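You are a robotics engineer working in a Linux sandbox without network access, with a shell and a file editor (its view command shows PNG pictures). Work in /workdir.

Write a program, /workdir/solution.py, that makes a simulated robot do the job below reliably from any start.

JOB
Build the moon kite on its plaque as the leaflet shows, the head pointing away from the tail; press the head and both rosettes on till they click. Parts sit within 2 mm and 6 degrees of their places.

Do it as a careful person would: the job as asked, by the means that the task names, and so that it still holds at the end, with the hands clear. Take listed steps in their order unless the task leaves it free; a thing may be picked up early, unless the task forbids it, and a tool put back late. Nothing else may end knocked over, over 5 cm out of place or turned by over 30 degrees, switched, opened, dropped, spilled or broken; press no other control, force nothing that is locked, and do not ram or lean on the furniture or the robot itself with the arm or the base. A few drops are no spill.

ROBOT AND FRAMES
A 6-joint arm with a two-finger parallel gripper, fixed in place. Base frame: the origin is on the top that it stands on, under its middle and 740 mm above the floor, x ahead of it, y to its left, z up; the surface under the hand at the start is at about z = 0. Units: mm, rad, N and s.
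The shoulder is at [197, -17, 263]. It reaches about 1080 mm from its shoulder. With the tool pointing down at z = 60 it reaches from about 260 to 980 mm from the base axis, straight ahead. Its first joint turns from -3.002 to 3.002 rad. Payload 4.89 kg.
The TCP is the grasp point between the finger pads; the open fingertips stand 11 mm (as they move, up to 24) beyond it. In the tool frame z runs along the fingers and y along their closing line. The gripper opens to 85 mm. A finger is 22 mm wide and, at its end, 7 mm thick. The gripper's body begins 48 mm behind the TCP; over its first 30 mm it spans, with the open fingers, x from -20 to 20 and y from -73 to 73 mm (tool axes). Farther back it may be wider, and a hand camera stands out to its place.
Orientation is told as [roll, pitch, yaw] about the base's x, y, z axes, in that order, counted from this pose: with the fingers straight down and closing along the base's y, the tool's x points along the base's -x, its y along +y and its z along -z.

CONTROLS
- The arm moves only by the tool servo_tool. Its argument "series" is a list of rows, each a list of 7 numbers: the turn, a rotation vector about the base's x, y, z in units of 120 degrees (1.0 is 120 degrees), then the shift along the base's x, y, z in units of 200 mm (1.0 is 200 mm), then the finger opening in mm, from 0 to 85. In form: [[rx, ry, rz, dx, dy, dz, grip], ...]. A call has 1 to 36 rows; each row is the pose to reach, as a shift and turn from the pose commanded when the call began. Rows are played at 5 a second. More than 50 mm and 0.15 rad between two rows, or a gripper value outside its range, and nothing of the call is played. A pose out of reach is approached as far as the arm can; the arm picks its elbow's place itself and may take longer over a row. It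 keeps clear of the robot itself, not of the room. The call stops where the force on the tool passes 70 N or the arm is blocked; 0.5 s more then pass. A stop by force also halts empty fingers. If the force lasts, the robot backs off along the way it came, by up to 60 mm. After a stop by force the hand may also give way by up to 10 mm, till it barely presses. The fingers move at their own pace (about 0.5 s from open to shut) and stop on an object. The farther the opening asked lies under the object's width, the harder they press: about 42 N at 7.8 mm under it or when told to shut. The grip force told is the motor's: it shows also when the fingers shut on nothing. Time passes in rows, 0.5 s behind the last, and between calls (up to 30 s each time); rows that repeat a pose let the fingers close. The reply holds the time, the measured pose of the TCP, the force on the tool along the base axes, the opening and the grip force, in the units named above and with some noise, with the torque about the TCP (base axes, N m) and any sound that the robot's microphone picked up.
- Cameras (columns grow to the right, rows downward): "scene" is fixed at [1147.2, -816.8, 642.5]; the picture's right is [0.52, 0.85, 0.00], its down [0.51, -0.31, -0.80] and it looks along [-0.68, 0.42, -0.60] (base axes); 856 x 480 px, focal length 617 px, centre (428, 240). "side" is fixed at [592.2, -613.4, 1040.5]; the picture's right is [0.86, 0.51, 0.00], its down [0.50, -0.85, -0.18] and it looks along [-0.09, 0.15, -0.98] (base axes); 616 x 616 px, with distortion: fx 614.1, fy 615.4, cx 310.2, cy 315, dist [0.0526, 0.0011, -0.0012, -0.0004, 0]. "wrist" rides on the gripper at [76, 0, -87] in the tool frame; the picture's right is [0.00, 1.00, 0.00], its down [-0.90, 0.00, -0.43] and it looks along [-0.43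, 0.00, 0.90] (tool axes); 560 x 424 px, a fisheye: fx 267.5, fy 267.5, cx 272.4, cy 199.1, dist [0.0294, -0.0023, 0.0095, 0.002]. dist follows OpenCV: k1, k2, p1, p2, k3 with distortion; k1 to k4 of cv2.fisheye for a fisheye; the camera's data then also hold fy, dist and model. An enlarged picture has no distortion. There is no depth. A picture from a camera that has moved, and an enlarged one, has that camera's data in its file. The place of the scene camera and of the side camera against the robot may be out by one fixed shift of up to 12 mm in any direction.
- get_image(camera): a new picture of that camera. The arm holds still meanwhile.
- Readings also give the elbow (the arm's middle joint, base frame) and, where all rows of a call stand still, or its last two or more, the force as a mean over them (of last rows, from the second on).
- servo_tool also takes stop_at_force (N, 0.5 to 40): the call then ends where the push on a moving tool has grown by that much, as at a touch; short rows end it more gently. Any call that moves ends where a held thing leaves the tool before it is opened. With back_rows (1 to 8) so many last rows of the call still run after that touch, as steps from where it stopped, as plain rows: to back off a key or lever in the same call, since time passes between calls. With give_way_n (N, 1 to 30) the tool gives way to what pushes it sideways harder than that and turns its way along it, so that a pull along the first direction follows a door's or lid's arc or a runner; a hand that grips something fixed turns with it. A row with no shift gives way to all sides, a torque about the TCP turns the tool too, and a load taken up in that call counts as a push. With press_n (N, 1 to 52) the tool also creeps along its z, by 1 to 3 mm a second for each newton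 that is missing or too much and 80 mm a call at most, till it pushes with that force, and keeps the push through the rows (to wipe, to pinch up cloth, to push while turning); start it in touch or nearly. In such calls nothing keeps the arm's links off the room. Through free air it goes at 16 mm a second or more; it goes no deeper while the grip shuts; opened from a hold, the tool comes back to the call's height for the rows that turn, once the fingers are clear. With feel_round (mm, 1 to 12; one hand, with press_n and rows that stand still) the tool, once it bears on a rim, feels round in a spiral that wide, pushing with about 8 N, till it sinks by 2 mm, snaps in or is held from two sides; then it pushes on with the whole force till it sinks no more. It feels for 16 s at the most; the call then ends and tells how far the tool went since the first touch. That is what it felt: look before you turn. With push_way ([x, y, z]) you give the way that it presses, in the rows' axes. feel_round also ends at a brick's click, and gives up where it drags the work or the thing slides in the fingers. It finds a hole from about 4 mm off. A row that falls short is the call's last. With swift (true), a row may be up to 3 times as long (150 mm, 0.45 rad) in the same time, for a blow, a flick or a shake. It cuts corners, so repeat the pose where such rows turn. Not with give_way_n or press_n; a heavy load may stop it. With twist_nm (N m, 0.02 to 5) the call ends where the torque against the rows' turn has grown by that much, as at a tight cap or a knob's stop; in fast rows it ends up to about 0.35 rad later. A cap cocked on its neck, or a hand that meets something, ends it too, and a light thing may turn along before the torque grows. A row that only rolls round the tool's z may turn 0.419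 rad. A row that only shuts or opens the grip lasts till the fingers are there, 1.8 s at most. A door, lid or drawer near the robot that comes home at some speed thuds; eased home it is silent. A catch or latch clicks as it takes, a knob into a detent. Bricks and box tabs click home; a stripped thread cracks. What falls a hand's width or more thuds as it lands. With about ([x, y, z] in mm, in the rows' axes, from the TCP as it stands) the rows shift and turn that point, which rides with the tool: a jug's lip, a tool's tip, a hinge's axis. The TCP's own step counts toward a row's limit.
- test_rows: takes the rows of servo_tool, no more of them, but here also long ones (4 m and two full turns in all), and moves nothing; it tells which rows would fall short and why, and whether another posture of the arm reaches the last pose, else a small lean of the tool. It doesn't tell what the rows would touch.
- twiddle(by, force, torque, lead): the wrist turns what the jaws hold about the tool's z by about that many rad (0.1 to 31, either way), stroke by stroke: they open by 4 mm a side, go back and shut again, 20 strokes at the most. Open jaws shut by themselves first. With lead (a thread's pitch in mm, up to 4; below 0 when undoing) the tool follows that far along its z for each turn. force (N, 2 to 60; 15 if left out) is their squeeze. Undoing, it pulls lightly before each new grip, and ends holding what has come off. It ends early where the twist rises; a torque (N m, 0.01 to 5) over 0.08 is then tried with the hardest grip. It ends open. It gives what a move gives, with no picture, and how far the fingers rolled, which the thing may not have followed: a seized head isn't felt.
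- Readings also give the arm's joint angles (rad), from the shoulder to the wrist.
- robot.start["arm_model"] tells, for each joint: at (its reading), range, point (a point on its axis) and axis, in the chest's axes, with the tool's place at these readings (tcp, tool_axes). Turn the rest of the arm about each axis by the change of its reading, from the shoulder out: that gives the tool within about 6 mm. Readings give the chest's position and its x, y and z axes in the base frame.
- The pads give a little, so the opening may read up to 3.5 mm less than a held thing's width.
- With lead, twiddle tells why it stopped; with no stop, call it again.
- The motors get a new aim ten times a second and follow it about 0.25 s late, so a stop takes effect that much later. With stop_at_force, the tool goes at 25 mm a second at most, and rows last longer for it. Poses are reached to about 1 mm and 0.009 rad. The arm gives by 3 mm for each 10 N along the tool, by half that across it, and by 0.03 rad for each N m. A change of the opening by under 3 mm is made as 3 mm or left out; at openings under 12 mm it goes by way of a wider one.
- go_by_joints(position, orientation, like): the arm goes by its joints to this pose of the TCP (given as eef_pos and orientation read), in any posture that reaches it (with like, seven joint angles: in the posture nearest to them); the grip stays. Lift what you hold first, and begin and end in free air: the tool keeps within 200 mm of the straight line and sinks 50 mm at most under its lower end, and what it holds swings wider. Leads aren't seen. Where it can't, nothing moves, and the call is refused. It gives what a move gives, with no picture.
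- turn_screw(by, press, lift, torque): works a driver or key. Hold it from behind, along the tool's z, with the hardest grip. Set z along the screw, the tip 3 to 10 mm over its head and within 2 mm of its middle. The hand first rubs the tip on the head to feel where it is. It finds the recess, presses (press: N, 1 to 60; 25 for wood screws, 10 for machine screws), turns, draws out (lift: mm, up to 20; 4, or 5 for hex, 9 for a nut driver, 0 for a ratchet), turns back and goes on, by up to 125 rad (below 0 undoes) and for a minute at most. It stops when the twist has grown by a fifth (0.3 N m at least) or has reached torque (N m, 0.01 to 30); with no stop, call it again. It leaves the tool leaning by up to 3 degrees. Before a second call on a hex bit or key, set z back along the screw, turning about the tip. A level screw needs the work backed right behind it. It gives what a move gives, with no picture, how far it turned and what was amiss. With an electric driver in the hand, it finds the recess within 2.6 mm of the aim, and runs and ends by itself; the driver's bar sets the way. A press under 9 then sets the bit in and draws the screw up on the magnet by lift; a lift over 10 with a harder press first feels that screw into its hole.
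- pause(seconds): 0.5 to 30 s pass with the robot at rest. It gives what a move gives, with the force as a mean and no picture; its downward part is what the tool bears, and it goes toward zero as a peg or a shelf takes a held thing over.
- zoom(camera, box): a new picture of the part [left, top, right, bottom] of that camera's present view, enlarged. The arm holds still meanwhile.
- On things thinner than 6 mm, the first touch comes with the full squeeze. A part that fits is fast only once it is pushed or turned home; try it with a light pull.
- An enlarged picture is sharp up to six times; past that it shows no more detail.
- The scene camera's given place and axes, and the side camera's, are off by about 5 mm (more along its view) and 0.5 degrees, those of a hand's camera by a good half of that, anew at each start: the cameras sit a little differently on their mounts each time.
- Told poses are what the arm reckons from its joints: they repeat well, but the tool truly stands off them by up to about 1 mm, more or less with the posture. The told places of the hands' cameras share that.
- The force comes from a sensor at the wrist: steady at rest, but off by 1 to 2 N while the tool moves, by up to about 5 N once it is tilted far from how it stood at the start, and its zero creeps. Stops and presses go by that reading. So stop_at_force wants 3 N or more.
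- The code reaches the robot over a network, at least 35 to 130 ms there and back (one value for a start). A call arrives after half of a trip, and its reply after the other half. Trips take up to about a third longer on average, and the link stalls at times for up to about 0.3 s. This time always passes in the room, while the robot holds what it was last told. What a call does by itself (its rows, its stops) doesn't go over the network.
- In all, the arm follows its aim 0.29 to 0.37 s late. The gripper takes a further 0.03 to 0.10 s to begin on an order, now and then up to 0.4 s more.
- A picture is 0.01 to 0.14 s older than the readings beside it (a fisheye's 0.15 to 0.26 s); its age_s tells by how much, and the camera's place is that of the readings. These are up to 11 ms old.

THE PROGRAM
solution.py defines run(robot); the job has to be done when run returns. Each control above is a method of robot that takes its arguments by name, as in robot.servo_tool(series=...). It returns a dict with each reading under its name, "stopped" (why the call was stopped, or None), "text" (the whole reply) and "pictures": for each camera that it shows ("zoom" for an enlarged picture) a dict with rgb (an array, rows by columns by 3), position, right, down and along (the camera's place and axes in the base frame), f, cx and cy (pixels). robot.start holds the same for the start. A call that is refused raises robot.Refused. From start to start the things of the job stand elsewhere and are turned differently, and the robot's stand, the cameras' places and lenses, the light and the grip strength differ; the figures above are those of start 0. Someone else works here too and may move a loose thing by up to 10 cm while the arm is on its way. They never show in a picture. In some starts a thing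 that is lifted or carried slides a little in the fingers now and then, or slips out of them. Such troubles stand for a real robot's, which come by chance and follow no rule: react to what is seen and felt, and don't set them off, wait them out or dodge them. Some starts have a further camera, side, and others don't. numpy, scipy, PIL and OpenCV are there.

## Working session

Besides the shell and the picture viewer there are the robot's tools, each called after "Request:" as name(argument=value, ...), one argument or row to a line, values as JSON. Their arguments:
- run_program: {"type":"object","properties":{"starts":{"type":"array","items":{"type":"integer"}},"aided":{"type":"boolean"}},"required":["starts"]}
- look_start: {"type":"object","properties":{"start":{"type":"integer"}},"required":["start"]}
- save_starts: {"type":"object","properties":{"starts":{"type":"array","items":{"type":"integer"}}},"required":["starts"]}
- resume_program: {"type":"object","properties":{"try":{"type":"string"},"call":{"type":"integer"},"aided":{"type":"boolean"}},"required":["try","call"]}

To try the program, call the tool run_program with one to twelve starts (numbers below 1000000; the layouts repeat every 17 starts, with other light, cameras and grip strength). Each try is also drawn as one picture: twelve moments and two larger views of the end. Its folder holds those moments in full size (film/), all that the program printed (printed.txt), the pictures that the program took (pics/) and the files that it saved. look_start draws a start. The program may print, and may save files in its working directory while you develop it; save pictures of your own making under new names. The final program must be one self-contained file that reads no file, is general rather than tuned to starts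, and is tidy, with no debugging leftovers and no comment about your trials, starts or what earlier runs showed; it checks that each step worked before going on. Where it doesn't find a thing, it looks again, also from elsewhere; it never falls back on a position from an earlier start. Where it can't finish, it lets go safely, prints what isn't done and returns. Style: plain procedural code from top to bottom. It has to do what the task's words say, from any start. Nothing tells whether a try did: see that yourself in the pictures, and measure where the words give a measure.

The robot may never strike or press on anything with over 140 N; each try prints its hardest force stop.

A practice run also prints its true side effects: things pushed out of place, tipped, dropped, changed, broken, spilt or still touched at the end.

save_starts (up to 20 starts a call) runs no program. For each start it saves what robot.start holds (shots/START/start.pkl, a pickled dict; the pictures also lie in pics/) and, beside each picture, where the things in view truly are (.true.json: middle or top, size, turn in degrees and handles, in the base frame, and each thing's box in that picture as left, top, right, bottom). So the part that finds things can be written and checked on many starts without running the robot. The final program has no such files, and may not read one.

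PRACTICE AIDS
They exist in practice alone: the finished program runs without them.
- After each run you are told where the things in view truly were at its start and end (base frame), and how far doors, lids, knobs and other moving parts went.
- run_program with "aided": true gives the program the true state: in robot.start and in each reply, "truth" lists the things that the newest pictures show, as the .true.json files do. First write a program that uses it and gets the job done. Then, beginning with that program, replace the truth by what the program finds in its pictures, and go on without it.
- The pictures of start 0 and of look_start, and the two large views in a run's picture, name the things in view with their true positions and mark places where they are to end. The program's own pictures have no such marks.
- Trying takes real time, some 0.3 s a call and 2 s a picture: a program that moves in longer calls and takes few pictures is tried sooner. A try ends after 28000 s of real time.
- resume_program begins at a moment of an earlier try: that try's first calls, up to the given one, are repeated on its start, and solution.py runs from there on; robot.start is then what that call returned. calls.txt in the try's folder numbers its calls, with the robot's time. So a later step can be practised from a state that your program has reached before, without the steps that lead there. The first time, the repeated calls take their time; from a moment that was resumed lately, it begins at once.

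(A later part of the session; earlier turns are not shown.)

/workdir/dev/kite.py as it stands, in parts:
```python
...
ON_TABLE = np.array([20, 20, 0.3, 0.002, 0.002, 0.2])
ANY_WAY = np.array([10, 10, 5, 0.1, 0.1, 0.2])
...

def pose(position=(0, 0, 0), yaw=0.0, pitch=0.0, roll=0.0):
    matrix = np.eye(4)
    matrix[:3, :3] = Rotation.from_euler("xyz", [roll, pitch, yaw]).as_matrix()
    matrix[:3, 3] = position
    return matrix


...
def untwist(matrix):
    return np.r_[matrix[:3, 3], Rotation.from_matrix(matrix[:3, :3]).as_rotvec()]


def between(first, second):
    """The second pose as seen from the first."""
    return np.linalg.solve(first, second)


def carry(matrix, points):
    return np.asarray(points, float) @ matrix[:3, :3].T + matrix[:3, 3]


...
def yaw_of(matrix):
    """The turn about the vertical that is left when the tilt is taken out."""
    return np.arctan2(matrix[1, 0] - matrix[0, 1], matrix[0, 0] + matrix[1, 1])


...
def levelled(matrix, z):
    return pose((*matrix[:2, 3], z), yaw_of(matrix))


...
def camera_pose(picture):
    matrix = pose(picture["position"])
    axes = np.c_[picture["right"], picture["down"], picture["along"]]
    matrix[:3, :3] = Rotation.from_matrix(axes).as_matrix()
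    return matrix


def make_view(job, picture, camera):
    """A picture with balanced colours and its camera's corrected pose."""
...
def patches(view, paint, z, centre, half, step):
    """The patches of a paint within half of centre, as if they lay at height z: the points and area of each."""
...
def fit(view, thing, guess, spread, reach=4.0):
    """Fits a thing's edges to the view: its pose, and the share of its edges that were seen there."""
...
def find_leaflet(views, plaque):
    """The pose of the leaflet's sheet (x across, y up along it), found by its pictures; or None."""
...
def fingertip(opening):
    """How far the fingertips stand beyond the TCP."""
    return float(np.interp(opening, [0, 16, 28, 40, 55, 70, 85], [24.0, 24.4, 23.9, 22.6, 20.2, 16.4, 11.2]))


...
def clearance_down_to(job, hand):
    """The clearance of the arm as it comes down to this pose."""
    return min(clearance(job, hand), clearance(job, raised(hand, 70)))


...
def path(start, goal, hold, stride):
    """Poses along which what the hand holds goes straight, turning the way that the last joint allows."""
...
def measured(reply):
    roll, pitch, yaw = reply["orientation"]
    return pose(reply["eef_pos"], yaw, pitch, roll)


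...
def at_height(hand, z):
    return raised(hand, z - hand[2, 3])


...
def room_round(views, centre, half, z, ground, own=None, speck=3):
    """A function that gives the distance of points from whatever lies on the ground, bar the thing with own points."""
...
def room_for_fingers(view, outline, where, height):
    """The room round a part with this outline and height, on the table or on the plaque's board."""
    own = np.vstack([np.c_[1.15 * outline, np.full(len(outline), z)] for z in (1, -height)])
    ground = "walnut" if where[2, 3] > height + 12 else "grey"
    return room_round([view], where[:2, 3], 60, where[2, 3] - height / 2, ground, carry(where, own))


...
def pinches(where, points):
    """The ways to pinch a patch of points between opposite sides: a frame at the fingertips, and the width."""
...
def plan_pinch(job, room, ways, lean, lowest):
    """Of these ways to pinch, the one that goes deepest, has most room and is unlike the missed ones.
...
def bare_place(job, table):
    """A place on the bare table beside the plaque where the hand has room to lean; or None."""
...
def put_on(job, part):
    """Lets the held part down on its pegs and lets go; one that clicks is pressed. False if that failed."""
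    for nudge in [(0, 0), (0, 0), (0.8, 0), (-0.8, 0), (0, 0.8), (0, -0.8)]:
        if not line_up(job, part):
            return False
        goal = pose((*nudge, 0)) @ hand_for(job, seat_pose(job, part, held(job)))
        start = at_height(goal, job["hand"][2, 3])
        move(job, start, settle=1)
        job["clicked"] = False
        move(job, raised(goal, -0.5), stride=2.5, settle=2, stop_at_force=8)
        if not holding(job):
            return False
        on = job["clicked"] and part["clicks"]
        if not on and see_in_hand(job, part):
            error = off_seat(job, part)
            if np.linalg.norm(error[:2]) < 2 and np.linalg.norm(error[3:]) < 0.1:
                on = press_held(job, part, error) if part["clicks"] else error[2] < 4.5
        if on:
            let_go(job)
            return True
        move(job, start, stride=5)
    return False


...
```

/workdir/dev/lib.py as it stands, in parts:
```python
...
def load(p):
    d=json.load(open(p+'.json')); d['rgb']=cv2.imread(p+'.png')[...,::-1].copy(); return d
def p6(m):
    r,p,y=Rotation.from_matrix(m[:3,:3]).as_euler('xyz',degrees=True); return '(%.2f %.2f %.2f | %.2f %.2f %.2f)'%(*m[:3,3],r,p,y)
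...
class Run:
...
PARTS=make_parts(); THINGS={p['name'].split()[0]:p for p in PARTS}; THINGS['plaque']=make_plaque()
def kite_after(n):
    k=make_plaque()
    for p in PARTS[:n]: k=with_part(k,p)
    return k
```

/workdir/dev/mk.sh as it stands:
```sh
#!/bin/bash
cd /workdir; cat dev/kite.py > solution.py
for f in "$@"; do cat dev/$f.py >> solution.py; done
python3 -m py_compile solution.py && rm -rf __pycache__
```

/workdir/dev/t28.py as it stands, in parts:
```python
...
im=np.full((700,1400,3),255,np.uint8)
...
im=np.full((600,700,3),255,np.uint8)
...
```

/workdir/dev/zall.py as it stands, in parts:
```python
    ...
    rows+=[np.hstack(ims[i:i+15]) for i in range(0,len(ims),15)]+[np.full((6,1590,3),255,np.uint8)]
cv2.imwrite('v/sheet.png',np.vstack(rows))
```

```bash
cd /workdir; cat > dev/t52.py <<'EOF'
from lib import *
r=Run('runs/029_start311'); job=r.job
d='runs/028_start311'
pics=sorted((p[:-5] for p in glob.glob(d+'/pics/*.json') if not os.path.basename(p).startswith('000')),key=lambda p:int(os.path.basename(p).split('_')[0]))
calls=[int(l.split()[0]) for l in open(d+'/calls.txt') if 'zoom' in l or 'get_image' in l]
pic=dict(zip(calls,pics))
def view(c):
    p=load(pic[c]); h=camera_pose(p)@np.linalg.inv(job['mount']); job['reply']={'eef_pos':h[:3,3]}; return make_view(job,p,'wrist')
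K=kite_after(5); bow=THINGS['bow']; pl=r.plaque
hold=None
for c in calls:
    if not 156<c<200: continue
    v=view(c)
    if pic[c].endswith('wrist'):
        pl,s=fit(v,K,levelled(pl,0),ON_TABLE,3); pl2,s2=fit(v,K,levelled(pl,0),np.array([20,20,2,.02,.02,.2]),3)
        print(c,'plaque',p6(pl),'seat',(pl@bow['seat'])[:3,3],'free',p6(pl2),(pl2@bow['seat'])[:3,3],'%.2f %.2f'%(s,s2))
    else:
        g=v['hand']@hold if hold is not None else at_height(pl@bow['seat'],v['hand'][2,3]-18.2)
        if c==198: g=pl@bow['seat']
        w,s=fit(v,bow,g,ANY_WAY,5); hold=between(v['hand'],w)
        print(c,'   bow',p6(w),'%.2f'%s,'off',untwist(between(pl@bow['seat'],w))*[1,1,1,57,57,57],'hand',v['hand'][:3,3])
EOF
cd dev && cd .. && python3 -c "import sys;sys.path.insert(0,'dev');exec(open('dev/t52.py').read())"
```

```text
157 plaque (500.26 -319.91 -0.21 | -0.02 -0.07 -174.55) seat [ 508.28 -403.53   35.77] free (500.26 -319.91 -0.21 | -0.02 -0.07 -174.55) [ 508.29 -403.54   35.76] 0.25 0.25
158    bow (508.52 -403.86 54.76 | -0.85 0.07 -174.27) 0.67 off [-0.19  0.34 18.99 -0.83  0.14  0.28] hand [ 507.56 -402.12   72.07]
161    bow (509.07 -403.96 40.67 | -0.49 0.05 -174.23) 0.63 off [-0.74  0.5   4.9  -0.47  0.12  0.33] hand [ 506.88 -402.11   53.93]
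164 plaque (500.85 -319.73 -0.21 | 0.03 -0.07 -174.43) seat [ 509.04 -403.31   35.83] free (500.85 -319.73 -0.21 | 0.05 -0.09 -174.43) [ 509.06 -403.29   35.86] 0.25 0.25
165    bow (508.27 -403.10 54.40 | -0.22 -0.30 -174.70) 0.65 off [ 0.77 -0.27 18.57 -0.25 -0.24 -0.27] hand [ 506.18 -401.17   67.66]
168    bow (509.09 -403.82 40.67 | 0.22 -0.14 -174.24) 0.65 off [ 0.01  0.52  4.83  0.19 -0.07  0.19] hand [ 506.89 -401.82   53.9 ]
171 plaque (500.86 -319.75 -0.41 | -0.01 -0.04 -174.44) seat [ 509.03 -403.36   35.57] free (500.87 -319.75 -0.42 | -0.00 -0.06 -174.44) [ 509.05 -403.35   35.57] 0.25 0.25
172    bow (509.43 -403.70 54.53 | -0.48 0.07 -174.74) 0.66 off [-0.35  0.37 18.96 -0.46  0.11 -0.3 ] hand [ 507.23 -401.83   67.76]
175    bow (509.75 -403.54 40.77 | -0.37 0.08 -174.71) 0.64 off [-0.7   0.25  5.21 -0.36  0.12 -0.27] hand [ 507.56 -401.67   54.04]
178 plaque (501.18 -319.73 -0.36 | 0.02 -0.06 -174.31) seat [ 509.54 -403.3    35.68] free (501.18 -319.73 -0.36 | 0.03 -0.07 -174.31) [ 509.55 -403.29   35.69] 0.25 0.25
179    bow (510.07 -403.01 54.37 | 0.08 0.24 -174.29) 0.65 off [-0.54 -0.23 18.69  0.06  0.3   0.02] hand [ 507.81 -401.05   67.62]
182    bow (509.35 -403.13 40.63 | -0.46 0.22 -174.33) 0.66 off [ 0.18 -0.18  4.95 -0.48  0.27 -0.02] hand [ 507.08 -401.15   53.93]
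185 plaque (500.80 -319.65 -0.26 | 0.03 -0.05 -174.49) seat [ 508.9  -403.24   35.78] free (500.81 -319.65 -0.27 | 0.05 -0.07 -174.49) [ 508.92 -403.23   35.8 ] 0.26 0.25
186    bow (512.35 -402.93 53.34 | 0.38 -0.52 -173.01) 0.66 off [-3.45  0.03 17.56  0.35 -0.46  1.48] hand [ 506.58 -401.34   67.7 ]
188 plaque (500.67 -319.87 -0.27 | 0.04 -0.06 -174.50) seat [ 508.76 -403.45   35.79] free (500.67 -319.87 -0.27 | 0.07 -0.09 -174.50) [ 508.78 -403.43   35.83] 0.26 0.25
189    bow (509.01 -403.31 54.30 | -0.27 -0.29 -174.41) 0.66 off [-0.24 -0.11 18.51 -0.31 -0.23  0.09] hand [ 503.22 -401.74   68.68]
192    bow (508.73 -403.22 39.73 | -0.41 -0.26 -174.36) 0.65 off [ 0.01 -0.23  3.94 -0.45 -0.2   0.14] hand [ 502.95 -401.64   54.16]
197 plaque (500.84 -319.72 -0.39 | -0.03 0.02 -174.44) seat [ 508.97 -403.34   35.56] free (500.84 -319.71 -0.41 | -0.04 0.02 -174.44) [ 508.97 -403.35   35.54] 0.24 0.24
198    bow (509.11 -403.52 35.95 | 0.01 0.05 -174.30) 0.91 off [-0.12  0.19  0.39  0.05  0.03  0.14] hand [ 508.57 -401.57  109.93]
```

```bash
cd /workdir; cat > dev/t53.py <<'EOF'
import glob,re,numpy as np
np.set_printoptions(suppress=True,precision=2,linewidth=200)
n=0; zs=[]
for d in sorted(glob.glob('runs/01[0-9]_*')+glob.glob('runs/02[0-9]_*')):
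    try: L=open(d+'/log.txt').read().split('\n')
    except: continue
    name=None
    for i,l in enumerate(L):
        if l.startswith('> put_on'): name=l.split()[2]
        if name in('tail','wing','waist','bow') and "'stop_at_force': 8" in l:
            o=[x for x in L[i:i+12] if x.startswith('< off_seat')]
            if not o or 'left the' in l: continue
            e=np.array(o[0].split('[')[1].split(']')[0].split(),float); zs.append(e[2])
            m=re.search(r't\d+ (\[.*?\]) \[.*?\] F (\[.*?\])',l)
            if e[2]>3.2: print(d[5:],name,e,'z',eval(m[1])[2],'F',m[2],'STOP' in l)
print(len(zs),np.percentile(zs,[5,50,90,99]))
EOF
python3 dev/t53.py
```

```text
010_start8 wing [ 0.27 -0.41 19.07 -0.   -0.   -0.01] z 68.7 F [0.6, 0.7, -0.5] True
012_start111 bow [ 0.28 -0.09 13.18  0.    0.   -0.  ] z 66.8 F [-0.4, 1.0, 0.4] True
017_start116 wing [-0.43 -0.2   5.27 -0.01 -0.03  0.  ] z 54.0 F [0.5, 0.3, -0.7] True
018_start127 tail [-0.02  0.05  4.18  0.    0.    0.  ] z 53.8 F [0.8, -0.1, 1.1] True
019_start119 bow [-0.3  -0.08  8.88  0.    0.01 -0.  ] z 63.7 F [0.3, 0.3, 0.5] True
019_start119 bow [ 0.11 -0.2   8.78 -0.01  0.    0.01] z 63.6 F [-0.7, -0.2, 0.4] True
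019_start119 bow [35.75 -4.11 14.82 -0.02 -0.   -0.24] z 69.8 F [-0.2, 0.1, 0.2] True
019_start119 bow [-1.4  -0.33 12.41  0.07 -0.23  0.  ] z 56.3 F [1.4, 2.3, 3.0] False
019_start123 wing [-0.07 -0.31  4.18 -0.   -0.01 -0.  ] z 52.7 F [0.1, -0.1, -0.1] True
019_start123 bow [-0.06 -0.04 12.79 -0.01 -0.   -0.  ] z 67.4 F [0.2, -0.1, -0.3] True
019_start125 wing [ 0.   -0.25 19.   -0.    0.   -0.  ] z 68.0 F [0.0, -0.1, 0.0] True
020_start100 bow [-0.25 -0.05 12.8  -0.   -0.   -0.  ] z 66.8 F [-1.0, 0.8, -0.6] True
020_start100 bow [-0.19 -0.15 13.05 -0.   -0.    0.  ] z 67.2 F [-0.5, 0.3, 0.2] True
020_start100 bow [-0.08  0.18 13.03 -0.    0.   -0.  ] z 67.0 F [-0.6, -0.4, 0.2] True
020_start106 wing [ 0.29 -0.32 19.08  0.   -0.   -0.  ] z 68.5 F [-1.7, 0.7, 0.3] True
025_start208 wing [ 0.47 -0.26 18.73 -0.   -0.    0.  ] z 68.4 F [0.1, 0.1, -0.4] True
025_start210 bow [ 0.16 -0.49 12.54 -0.   -0.   -0.  ] z 67.8 F [-0.6, 0.6, -0.3] True
025_start211 bow [ 0.19 -0.1  12.98 -0.    0.   -0.01] z 66.6 F [-0.5, 0.4, -0.6] True
027_start214 waist [ 0.    0.43 13.12  0.   -0.   -0.  ] z 70.8 F [0.1, -0.6, 0.3] True
027_start215 wing [ 0.55 -0.02 18.73  0.    0.    0.  ] z 67.4 F [0.5, 0.0, 0.9] True
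428 [-0.05  0.55  1.75 17.67]
```

```bash
cd /workdir; sed -i 's/else error\[2\] < 4.5/else error[2] < 7/' dev/kite.py; diff dev/kite.py dev/kite_v10.py; cp dev/kite.py dev/kite_v11.py; dev/mk.sh; cmp solution.py dev/kite.py && echo clean
```

```text
1388c1388
<                 on = press_held(job, part, error) if part["clicks"] else error[2] < 7
---
>                 on = press_held(job, part, error) if part["clicks"] else error[2] < 4.5
clean
```

Request:
run_program(
  starts=[312,313,314,315,316,317,318,319,320,321,322,323],
)

```text
start 312: the program ran to its end; ended at 266 s after 184 calls; force stops 0; side effects: none; picture: runs/030_start312/film.png
truly, at the start (base frame, mm): kite plaque middle [549.0, -370.0, 26.0], turned -7.0 degrees; crescent tail middle [286.0, -291.0, 21.0], turned -5.0 degrees; kite wing middle [280.0, -416.0, 21.0], turned -2.0 degrees; humming bow middle [790.0, -437.0, 21.0], turned 2.0 degrees; waist piece middle [790.0, -367.0, 21.0], turned 92.0 degrees; rosette middle [860.0, -289.0, 7.0], turned 127.0 degrees; rosette middle [902.0, -184.0, 7.0], turned -21.0 degrees; kite head middle [784.0, -211.0, 7.0], turned -126.0 degrees; leaflet middle [600.0, -58.0, 133.0], turned -3.0 degrees
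truly, at the end (base frame, mm): kite plaque middle [549.0, -370.0, 26.0], turned -7.0 degrees; crescent tail middle [542.0, -427.0, 33.0], turned -7.0 degrees; kite wing middle [552.0, -345.0, 33.0], turned -7.0 degrees; humming bow middle [559.0, -295.0, 33.0], turned -7.0 degrees; waist piece middle [545.0, -400.0, 39.0], turned 173.0 degrees; rosette middle [539.0, -449.0, 49.0], turned 127.0 degrees; rosette middle [551.0, -352.0, 49.0], turned -22.0 degrees; kite head middle [561.0, -278.0, 43.0], turned -7.0 degrees; leaflet middle [600.0, -58.0, 133.0], turned -3.0 degrees
All parts are on the kite.

start 313: the program ran to its end; ended at 333 s after 220 calls; force stops 0; side effects: none; picture: runs/030_start313/film.png
truly, at the start (base frame, mm): kite plaque middle [545.0, -276.0, 26.0], turned 10.0 degrees; crescent tail middle [275.0, -250.0, 21.0], turned 7.0 degrees; kite wing middle [280.0, -366.0, 21.0], turned -2.0 degrees; humming bow middle [790.0, -387.0, 21.0], turned 2.0 degrees; waist piece middle [790.0, -317.0, 21.0], turned 92.0 degrees; rosette middle [492.0, -498.0, 7.0], turned 96.0 degrees; rosette middle [929.0, -315.0, 7.0], turned 157.0 degrees; kite head middle [789.0, -442.0, 7.0], turned 163.0 degrees; leaflet middle [632.0, 0.0, 133.0], turned -5.0 degrees
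truly, at the end (base frame, mm): kite plaque middle [545.0, -276.0, 26.0], turned 10.0 degrees; crescent tail middle [556.0, -334.0, 33.0], turned 10.0 degrees; kite wing middle [541.0, -253.0, 33.0], turned 10.0 degrees; humming bow middle [790.0, -387.0, 21.0], turned 2.0 degrees; waist piece middle [551.0, -307.0, 39.0], turned 10.0 degrees; rosette middle [560.0, -355.0, 49.0], turned 100.0 degrees; rosette middle [772.0, -121.0, 12.0], turned 88.0 degrees; kite head middle [789.0, -442.0, 7.0], turned 163.0 degrees; leaflet middle [632.0, 0.0, 133.0], turned -5.0 degrees
Stopped: the rosette was not found, or could not be gripped. Not on the kite: rosette, bow, head.

start 314: the program ran to its end; ended at 274 s after 201 calls; force stops 0; side effects: none; picture: runs/030_start314/film.png
truly, at the start (base frame, mm): kite plaque middle [548.0, -279.0, 26.0], turned 3.0 degrees; crescent tail middle [281.0, -237.0, 21.0], turned 8.0 degrees; kite wing middle [280.0, -366.0, 21.0], turned -2.0 degrees; humming bow middle [790.0, -387.0, 21.0], turned 2.0 degrees; waist piece middle [790.0, -317.0, 21.0], turned 92.0 degrees; rosette middle [762.0, -483.0, 7.0], turned 98.0 degrees; rosette middle [431.0, -457.0, 7.0], turned 92.0 degrees; kite head middle [791.0, -178.0, 7.0], turned 76.0 degrees; leaflet middle [482.0, 4.0, 133.0], turned -2.0 degrees
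truly, at the end (base frame, mm): kite plaque middle [549.0, -279.0, 26.0], turned 3.0 degrees; crescent tail middle [552.0, -338.0, 33.0], turned 2.0 degrees; kite wing middle [548.0, -255.0, 33.0], turned 3.0 degrees; humming bow middle [545.0, -204.0, 33.0], turned 3.0 degrees; waist piece middle [550.0, -310.0, 39.0], turned 3.0 degrees; rosette middle [548.0, -261.0, 49.0], turned 98.0 degrees; rosette middle [552.0, -359.0, 49.0], turned 93.0 degrees; kite head middle [544.0, -186.0, 43.0], turned 3.0 degrees; leaflet middle [482.0, 4.0, 133.0], turned -2.0 degrees
All parts are on the kite.

start 315: the program ran to its end; ended at 309 s after 221 calls; force stops 0; side effects: none; picture: runs/030_start315/film.png
truly, at the start (base frame, mm): kite plaque middle [530.0, -249.0, 26.0], turned -3.0 degrees; crescent tail middle [279.0, -211.0, 21.0], turned 3.0 degrees; kite wing middle [280.0, -316.0, 21.0], turned -2.0 degrees; humming bow middle [790.0, -337.0, 21.0], turned 2.0 degrees; waist piece middle [790.0, -267.0, 21.0], turned 92.0 degrees; rosette middle [773.0, -169.0, 7.0], turned -134.0 degrees; rosette middle [673.0, -455.0, 7.0], turned 117.0 degrees; kite head middle [701.0, -148.0, 7.0], turned -2.0 degrees
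truly, at the end (base frame, mm): kite plaque middle [530.0, -249.0, 26.0], turned -3.0 degrees; crescent tail middle [527.0, -308.0, 33.0], turned -3.0 degrees; kite wing middle [531.0, -226.0, 33.0], turned -3.0 degrees; humming bow middle [534.0, -175.0, 33.0], turned -3.0 degrees; waist piece middle [528.0, -281.0, 39.0], turned 177.0 degrees; rosette middle [526.0, -329.0, 49.0], turned -135.0 degrees; rosette middle [531.0, -231.0, 49.0], turned 118.0 degrees; kite head middle [535.0, -157.0, 43.0], turned -3.0 degrees; leaflet middle [530.0, 51.0, 133.0], turned -2.0 degrees
All parts are on the kite.

start 316: the program ran to its end; ended at 287 s after 202 calls; force stops 0; side effects: none; picture: runs/030_start316/film.png
truly, at the start (base frame, mm): kite plaque middle [562.0, -309.0, 26.0], turned -1.0 degrees; crescent tail middle [283.0, -312.0, 21.0], turned 5.0 degrees; kite wing middle [280.0, -416.0, 21.0], turned -2.0 degrees; humming bow middle [790.0, -437.0, 21.0], turned 2.0 degrees; waist piece middle [790.0, -367.0, 21.0], turned 92.0 degrees; rosette middle [540.0, -479.0, 7.0], turned 59.0 degrees; rosette middle [679.0, -569.0, 7.0], turned -1.0 degrees; kite head middle [740.0, -298.0, 7.0], turned 155.0 degrees; leaflet middle [518.0, -23.0, 133.0], turned -3.0 degrees
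truly, at the end (base frame, mm): kite plaque middle [562.0, -309.0, 26.0], turned -1.0 degrees; crescent tail middle [561.0, -368.0, 33.0], turned -2.0 degrees; kite wing middle [563.0, -285.0, 33.0], turned -2.0 degrees; humming bow middle [564.0, -234.0, 33.0], turned -1.0 degrees; waist piece middle [562.0, -340.0, 39.0], turned 179.0 degrees; rosette middle [560.0, -389.0, 49.0], turned 59.0 degrees; rosette middle [562.0, -291.0, 49.0], turned -1.0 degrees; kite head middle [564.0, -216.0, 43.0], turned -2.0 degrees; leaflet middle [518.0, -23.0, 133.0], turned -3.0 degrees
All parts are on the kite.

start 317: the program ran to its end; ended at 256 s after 178 calls; force stops 0; side effects: none; picture: runs/030_start317/film.png
truly, at the start (base frame, mm): kite plaque middle [549.0, -331.0, 26.0], turned -2.0 degrees; crescent tail middle [277.0, -302.0, 21.0], turned 2.0 degrees; kite wing middle [267.0, -407.0, 21.0], turned 1.0 degrees; humming bow middle [790.0, -437.0, 21.0], turned 2.0 degrees; waist piece middle [790.0, -367.0, 21.0], turned 92.0 degrees; rosette middle [751.0, -297.0, 7.0], turned -8.0 degrees; rosette middle [702.0, -526.0, 7.0], turned -176.0 degrees; kite head middle [919.0, -400.0, 7.0], turned 110.0 degrees
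truly, at the end (base frame, mm): kite plaque middle [549.0, -331.0, 26.0], turned -2.0 degrees; crescent tail middle [548.0, -390.0, 33.0], turned -2.0 degrees; kite wing middle [549.0, -308.0, 33.0], turned -2.0 degrees; humming bow middle [551.0, -256.0, 33.0], turned -2.0 degrees; waist piece middle [548.0, -363.0, 39.0], turned 178.0 degrees; rosette middle [547.0, -411.0, 49.0], turned -8.0 degrees; rosette middle [549.0, -313.0, 49.0], turned -175.0 degrees; kite head middle [552.0, -239.0, 43.0], turned -2.0 degrees; leaflet middle [476.0, -42.0, 133.0], turned 7.0 degrees
All parts are on the kite.

start 318: the program ran to its end; ended at 272 s after 191 calls; force stops 0; side effects: none; picture: runs/030_start318/film.png
truly, at the start (base frame, mm): kite plaque middle [496.0, -322.0, 26.0], turned -84.0 degrees; crescent tail middle [236.0, -288.0, 21.0], turned -3.0 degrees; kite wing middle [230.0, -416.0, 21.0], turned -2.0 degrees; humming bow middle [740.0, -437.0, 21.0], turned 2.0 degrees; waist piece middle [740.0, -367.0, 21.0], turned 92.0 degrees; rosette middle [885.0, -251.0, 7.0], turned 178.0 degrees; rosette middle [803.0, -512.0, 7.0], turned 160.0 degrees; kite head middle [743.0, -499.0, 7.0], turned -95.0 degrees
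truly, at the end (base frame, mm): kite plaque middle [496.0, -322.0, 26.0], turned -84.0 degrees; crescent tail middle [438.0, -329.0, 33.0], turned -84.0 degrees; kite wing middle [520.0, -320.0, 33.0], turned -84.0 degrees; humming bow middle [570.0, -315.0, 33.0], turned -84.0 degrees; waist piece middle [465.0, -326.0, 39.0], turned 96.0 degrees; rosette middle [513.0, -321.0, 49.0], turned 178.0 degrees; rosette middle [416.0, -331.0, 49.0], turned 160.0 degrees; kite head middle [588.0, -313.0, 43.0], turned -84.0 degrees; leaflet middle [502.0, -32.0, 133.0], turned -4.0 degrees
All parts are on the kite.

start 319: the program ran to its end; ended at 298 s after 213 calls; force stops 0; side effects: none; picture: runs/030_start319/film.png
truly, at the start (base frame, mm): kite plaque middle [526.0, -325.0, 26.0], turned 0.0 degrees; crescent tail middle [280.0, -299.0, 21.0], turned 4.0 degrees; kite wing middle [280.0, -416.0, 21.0], turned -2.0 degrees; humming bow middle [790.0, -437.0, 21.0], turned 2.0 degrees; waist piece middle [790.0, -367.0, 21.0], turned 92.0 degrees; rosette middle [500.0, -535.0, 7.0], turned 109.0 degrees; rosette middle [859.0, -310.0, 7.0], turned -32.0 degrees; kite head middle [716.0, -527.0, 7.0], turned 166.0 degrees; leaflet middle [500.0, -24.0, 133.0], turned 0.0 degrees
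truly, at the end (base frame, mm): kite plaque middle [526.0, -325.0, 26.0], turned 0.0 degrees; crescent tail middle [527.0, -383.0, 33.0], turned 0.0 degrees; kite wing middle [526.0, -301.0, 33.0], turned 0.0 degrees; humming bow middle [526.0, -250.0, 33.0], turned 0.0 degrees; waist piece middle [527.0, -355.0, 39.0], turned -180.0 degrees; rosette middle [526.0, -307.0, 49.0], turned 109.0 degrees; rosette middle [527.0, -405.0, 49.0], turned -32.0 degrees; kite head middle [526.0, -232.0, 43.0], turned 0.0 degrees; leaflet middle [500.0, -24.0, 133.0], turned 0.0 degrees
All parts are on the kite.

start 320: the program ran to its end; ended at 251 s after 185 calls; force stops 0; side effects: none; picture: runs/030_start320/film.png
truly, at the start (base frame, mm): kite plaque middle [539.0, -337.0, 26.0], turned -2.0 degrees; crescent tail middle [281.0, -312.0, 21.0], turned 7.0 degrees; kite wing middle [280.0, -416.0, 21.0], turned -2.0 degrees; humming bow middle [790.0, -437.0, 21.0], turned 2.0 degrees; waist piece middle [791.0, -360.0, 21.0], turned 92.0 degrees; rosette middle [736.0, -308.0, 7.0], turned 87.0 degrees; rosette middle [727.0, -225.0, 7.0], turned -167.0 degrees; kite head middle [777.0, -235.0, 7.0], turned -10.0 degrees; leaflet middle [494.0, -62.0, 133.0], turned -7.0 degrees
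truly, at the end (base frame, mm): kite plaque middle [540.0, -337.0, 26.0], turned -2.0 degrees; crescent tail middle [538.0, -396.0, 33.0], turned -2.0 degrees; kite wing middle [541.0, -313.0, 33.0], turned -2.0 degrees; humming bow middle [542.0, -262.0, 33.0], turned -2.0 degrees; waist piece middle [539.0, -368.0, 39.0], turned 178.0 degrees; rosette middle [537.0, -417.0, 49.0], turned 85.0 degrees; rosette middle [540.0, -319.0, 49.0], turned -168.0 degrees; kite head middle [543.0, -244.0, 43.0], turned -2.0 degrees; leaflet middle [494.0, -62.0, 133.0], turned -7.0 degrees
All parts are on the kite.

start 321: the program ran to its end; ended at 252 s after 188 calls; force stops 0; side effects: none; picture: runs/030_start321/film.png
truly, at the start (base frame, mm): kite plaque middle [543.0, -308.0, 26.0], turned 4.0 degrees; crescent tail middle [287.0, -296.0, 21.0], turned 1.0 degrees; kite wing middle [280.0, -416.0, 21.0], turned -2.0 degrees; humming bow middle [790.0, -437.0, 21.0], turned 2.0 degrees; waist piece middle [790.0, -367.0, 21.0], turned 92.0 degrees; rosette middle [870.0, -275.0, 7.0], turned -14.0 degrees; rosette middle [752.0, -275.0, 7.0], turned -144.0 degrees; kite head middle [655.0, -539.0, 7.0], turned 112.0 degrees; leaflet middle [496.0, -18.0, 133.0], turned 0.0 degrees
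truly, at the end (base frame, mm): kite plaque middle [543.0, -308.0, 26.0], turned 4.0 degrees; crescent tail middle [548.0, -366.0, 33.0], turned 4.0 degrees; kite wing middle [542.0, -284.0, 33.0], turned 4.0 degrees; humming bow middle [539.0, -233.0, 33.0], turned 4.0 degrees; waist piece middle [546.0, -339.0, 39.0], turned 4.0 degrees; rosette middle [542.0, -290.0, 49.0], turned -14.0 degrees; rosette middle [549.0, -387.0, 49.0], turned -143.0 degrees; kite head middle [537.0, -215.0, 43.0], turned 3.0 degrees; leaflet middle [496.0, -18.0, 133.0], turned 0.0 degrees
All parts are on the kite.

start 322: the program ran to its end; ended at 267 s after 198 calls; force stops 0; side effects: none; picture: runs/030_start322/film.png
truly, at the start (base frame, mm): kite plaque middle [546.0, -218.0, 26.0], turned 7.0 degrees; crescent tail middle [279.0, -211.0, 21.0], turned 3.0 degrees; kite wing middle [280.0, -316.0, 21.0], turned -2.0 degrees; humming bow middle [790.0, -337.0, 21.0], turned 2.0 degrees; waist piece middle [790.0, -267.0, 21.0], turned 92.0 degrees; rosette middle [735.0, -207.0, 7.0], turned -88.0 degrees; rosette middle [676.0, -481.0, 7.0], turned 9.0 degrees; kite head middle [672.0, -414.0, 7.0], turned 67.0 degrees
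truly, at the end (base frame, mm): kite plaque middle [546.0, -218.0, 26.0], turned 7.0 degrees; crescent tail middle [552.0, -276.0, 33.0], turned 7.0 degrees; kite wing middle [543.0, -194.0, 33.0], turned 7.0 degrees; humming bow middle [537.0, -143.0, 33.0], turned 6.0 degrees; waist piece middle [550.0, -249.0, 39.0], turned 7.0 degrees; rosette middle [555.0, -297.0, 49.0], turned -87.0 degrees; rosette middle [544.0, -200.0, 49.0], turned 9.0 degrees; kite head middle [535.0, -126.0, 43.0], turned 7.0 degrees; leaflet middle [556.0, 37.0, 133.0], turned -2.0 degrees
All parts are on the kite.

start 323: the program ran to its end; ended at 247 s after 182 calls; force stops 0; side effects: none; picture: runs/030_start323/film.png
truly, at the start (base frame, mm): kite plaque middle [543.0, -360.0, 26.0], turned 6.0 degrees; crescent tail middle [272.0, -309.0, 21.0], turned 3.0 degrees; kite wing middle [280.0, -416.0, 21.0], turned -2.0 degrees; humming bow middle [790.0, -437.0, 21.0], turned 2.0 degrees; waist piece middle [790.0, -367.0, 21.0], turned 92.0 degrees; rosette middle [712.0, -383.0, 7.0], turned 16.0 degrees; rosette middle [648.0, -530.0, 7.0], turned 32.0 degrees; kite head middle [810.0, -262.0, 7.0], turned 44.0 degrees
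truly, at the end (base frame, mm): kite plaque middle [543.0, -361.0, 26.0], turned 6.0 degrees; crescent tail middle [550.0, -419.0, 33.0], turned 6.0 degrees; kite wing middle [541.0, -337.0, 33.0], turned 6.0 degrees; humming bow middle [536.0, -286.0, 33.0], turned 6.0 degrees; waist piece middle [547.0, -392.0, 39.0], turned 6.0 degrees; rosette middle [541.0, -343.0, 49.0], turned 16.0 degrees; rosette middle [551.0, -440.0, 49.0], turned 32.0 degrees; kite head middle [534.0, -268.0, 43.0], turned 6.0 degrees; leaflet middle [567.0, -49.0, 133.0], turned -5.0 degrees
All parts are on the kite.
```

```bash
cd /workdir; python3 - <<'EOF'
import glob,os,json,cv2,numpy as np
d='runs/030_start313'
pics=sorted((p[:-5] for p in glob.glob(d+'/pics/*.json') if not os.path.basename(p).startswith('000')),key=lambda p:int(os.path.basename(p).split('_')[0]))
calls=[(int(l.split()[0]),l.split()[1]) for l in open(d+'/calls.txt') if 'zoom' in l or 'get_image' in l]
ims=[]
for (c,t),p in zip(calls,pics):
    if c<115: continue
    j=json.load(open(p+'.json')); im=cv2.imread(p+'.png')
    if p.endswith(('scene','side')) and c>160: continue
    s=min(198/im.shape[1],150/im.shape[0]); im=cv2.resize(im,None,fx=s,fy=s,interpolation=cv2.INTER_AREA)
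    T=np.zeros((152,200,3),np.uint8); T[:im.shape[0],:im.shape[1]]=im; cv2.putText(T,'%d t%s %s'%(c,t[:-2],[int(x) for x in j['position']]),(1,10),0,.36,(0,0,255),1); ims.append(T)
ims=ims[:40]; ims+=[0*ims[0]]*(-len(ims)%8)
cv2.imwrite('v/sheet.png',np.vstack([np.hstack(ims[i:i+8]) for i in range(0,len(ims),8)]))
EOF
```

```text
(no output)
```

View /workdir/v/sheet.png

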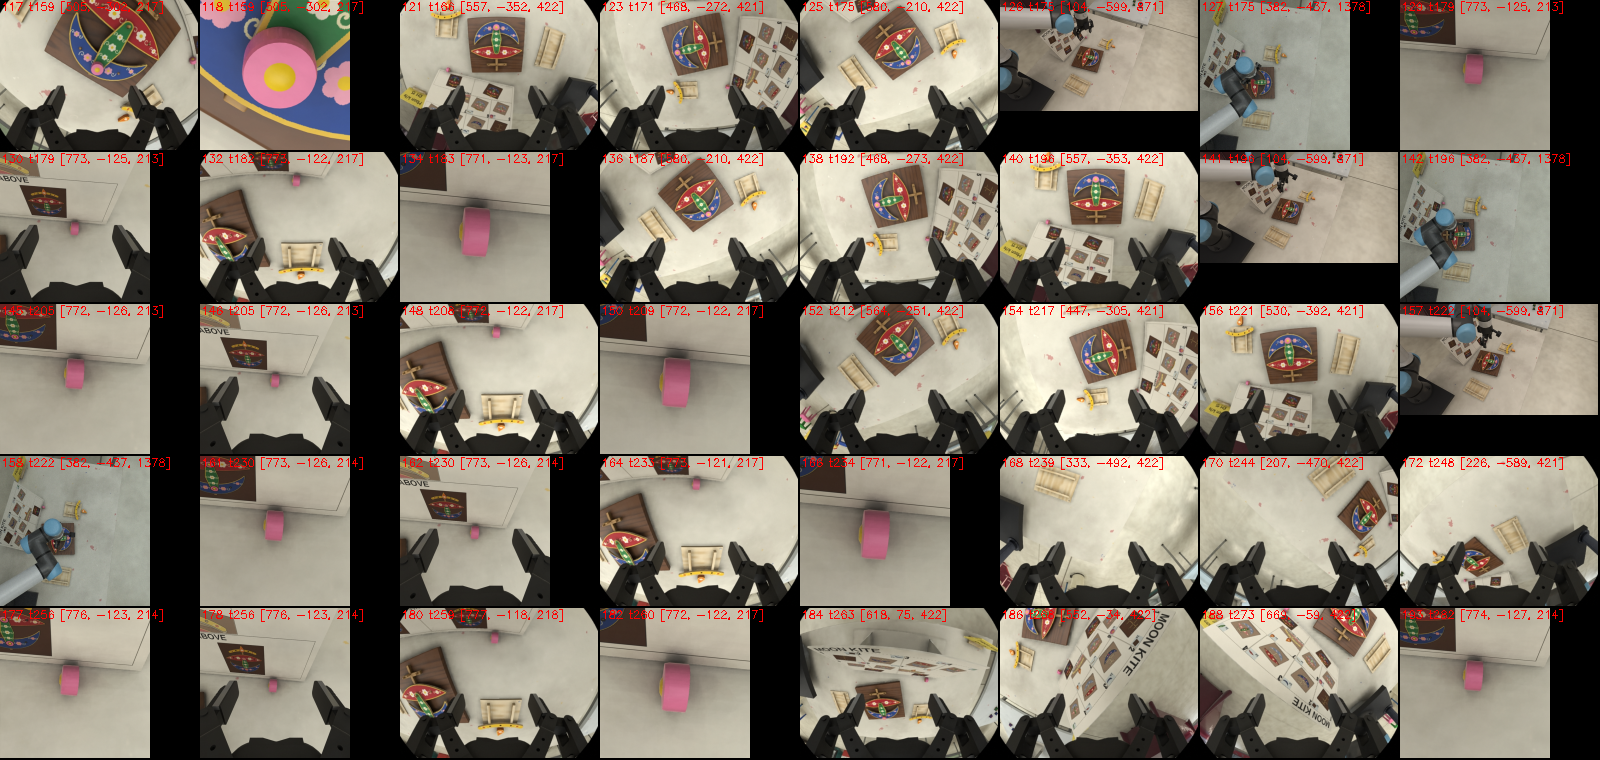

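```bash
cd /workdir; cat > dev/t54.py <<'EOF'
import sys,time; sys.path.insert(0,'dev')
from lib import *
d='runs/030_start313'
pics=sorted((p[:-5] for p in glob.glob(d+'/pics/*.json') if not os.path.basename(p).startswith('000')),key=lambda p:int(os.path.basename(p).split('_')[0]))
calls=[int(l.split()[0]) for l in open(d+'/calls.txt') if 'zoom' in l or 'get_image' in l]
pic=dict(zip(calls,pics))
st=pickle.load(open('shots/7/start.pkl','rb'))
job=dict(white={},mount_error=np.eye(4),mount=between(measured(st),camera_pose(st['pictures']['wrist'])),margin=0,missed=[],done=PARTS[:4],kite=kite_after(4),plaque=pose((545,-276,0),np.radians(10)))
def view(c):
    p=load(pic[c]); h=camera_pose(p)@np.linalg.inv(job['mount']); job['reply']={'eef_pos':h[:3,3]}; return make_view(job,p,'wrist')
job['survey']=[view(c) for c in (121,123,125)]
job['leaflet']=find_leaflet(job['survey'],job['plaque']); print('leaflet',p6(job['leaflet']))
v=view(134); part=THINGS['rosette']
pts=max(patches(v,'pink',14,(772,-121),40,0.7),key=lambda p:p[1])[0]; near=pose(pts.mean(0)); points=(pts-pts.mean(0))[:,:2]
print('near',near[:3,3],'in front of foot',carry(np.linalg.inv(levelled(job['leaflet'],0)),near[:3,3]))
ways=pinches(near,points); print(len(ways),[(round(np.degrees(yaw_of(f))),round(w)) for f,w in ways])
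print([round(clearance_down_to(job,at_height(f,1.5+fingertip(w)))) for f,w in ways])
room=room_for_fingers(v,points,near,14)
t=time.time(); p=plan_pinch(job,room,ways,eval(sys.argv[1]),1.5); print(p and (p6(p[0]),p[1:],clearance_down_to(job,p[0])),time.time()-t)
table=room_round(job['survey'],job['plaque'][:2,3],420,0,'grey',speck=9); print(p6(bare_place(job,table)))
EOF
python3 dev/t54.py 0.0; cat dev/feas.py | head -40
```

```text
leaflet (622.06 -95.07 0.00 | 62.00 0.00 -5.46)
near [ 774.15 -122.7    14.  ] in front of foot [154.03 -13.04  14.  ]
26 [(0, 23), (6, 24), (12, 25), (18, 25), (24, 25), (84, 15), (90, 15), (144, 26), (150, 26), (156, 26), (162, 25), (168, 24), (174, 24), (180, 23), (-174, 24), (-168, 25), (-162, 25), (-156, 25), (-96, 15), (-90, 15), (-36, 26), (-30, 26), (-24, 26), (-18, 25), (-12, 24), (-6, 24)]
[-26, -26, -25, -24, -23, -3, 0, -23, -24, -25, -26, -26, -26, -26, -26, -25, -24, -23, -29, -25, -23, -24, -25, -26, -26, -26]
('(773.75 -134.00 25.87 | 0.00 0.00 90.00)', (np.float64(14.700000000000045), np.float64(27.700000000000045)), np.float64(5.621817379323595)) 0.25463032722473145
(645.00 -476.00 0.00 | 0.00 0.00 -49.37)
import sys; sys.path.insert(0,'dev')
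import glob,re,pickle,time,numpy as np, kite as K
lay=pickle.load(open('dev/layouts.pkl','rb')); LEAF={}
for f in sorted(glob.glob('runs/0[12]*/log.txt')):
    s=int(re.search(r'start(\d+)',f).group(1)); ls=[l for l in open(f) if l.startswith('< find_leaflet (')]
    if ls:
        v=[float(x) for x in re.findall(r'-?\d+\.\d+',ls[-1])[:6]]; LEAF.setdefault(s%17,[]).append(v)
LEAF={k:np.median(v,0) for k,v in LEAF.items()}
P=K.make_parts()
OFF={'crescent tail':(0,21.5,0,24),'kite wing':(1,6,0,24),'waist piece':(2,0,90,24),'rosette':(3,0,0,14),'humming bow':(5,-9,0,24),'kite head':(6,8.7,0,14)}
def frame(t):
    i,o,a,z=OFF[t['name']]; return i,K.pose((*t['centre'][:2],z),np.radians(t['yaw']+a))@K.pose((0,-o,0))
def make_job(n):
    t=[t for t in lay[n] if t['name']=='kite plaque'][0]; v=LEAF[n]
    return {'leaflet':K.pose(v[:3],*np.radians(v[5:2:-1])),'margin':0,'plaque':K.pose((*t['centre'][:2],0),np.radians(t['yaw'])),'missed':[],'kite':K.make_plaque()}
def rects(n,job,skip):
    out=[(K.levelled(job['leaflet'],0)@K.pose((0,96,0)),(210,96))]
    for t in lay[n]:
        if t is skip or t['name']=='leaflet': continue
        out.append((K.pose((*t['centre'][:2],0),np.radians(t['yaw'])),np.array(t['size'][:2])/2))
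    return out
def free(pts,R,m):
    return all((np.abs(K.carry(np.linalg.inv(f),pts)[:,:2])>np.array(h)+m).any(1).all() for f,h in R)
def gap_of(job,part,where,plan):
    place=K.seat_pose(job,part,where); route=[where,*K.carry_route(job,part,where,place),place]
    return min(K.clearance_down_to(job,where@plan[0]),K.route_clearance(job,[e@plan[0] for e in route],np.linalg.inv(plan[0])))
if __name__=='__main__':
  rng=np.random.default_rng(0); mode=sys.argv[1]; N=int(sys.argv[2]); tot=bad=tight=0; t0=time.time(); worst=0
  for n in range(17):
    job=make_job(n); msg=[]
    for t in lay[n]:
        if t['name'] not in (('rosette','kite head') if mode=='small' else ('kite plaque',)): continue
        R=rects(n,job,t); k=0
        for _ in range(400):
            if k==N: break
            a=rng.uniform(0,6.283); d=rng.uniform(30,100); sh=K.pose((d*np.cos(a),d*np.sin(a),0)); turn=K.pose(yaw=rng.uniform(-.25,.25))
            if mode=='small':
                i,w=frame(t); w=sh@w@turn
                if not free(w[None,:3,3],R,28): continue
                cases=[(job,P[i+(i==3 and k%2)],w)]
```

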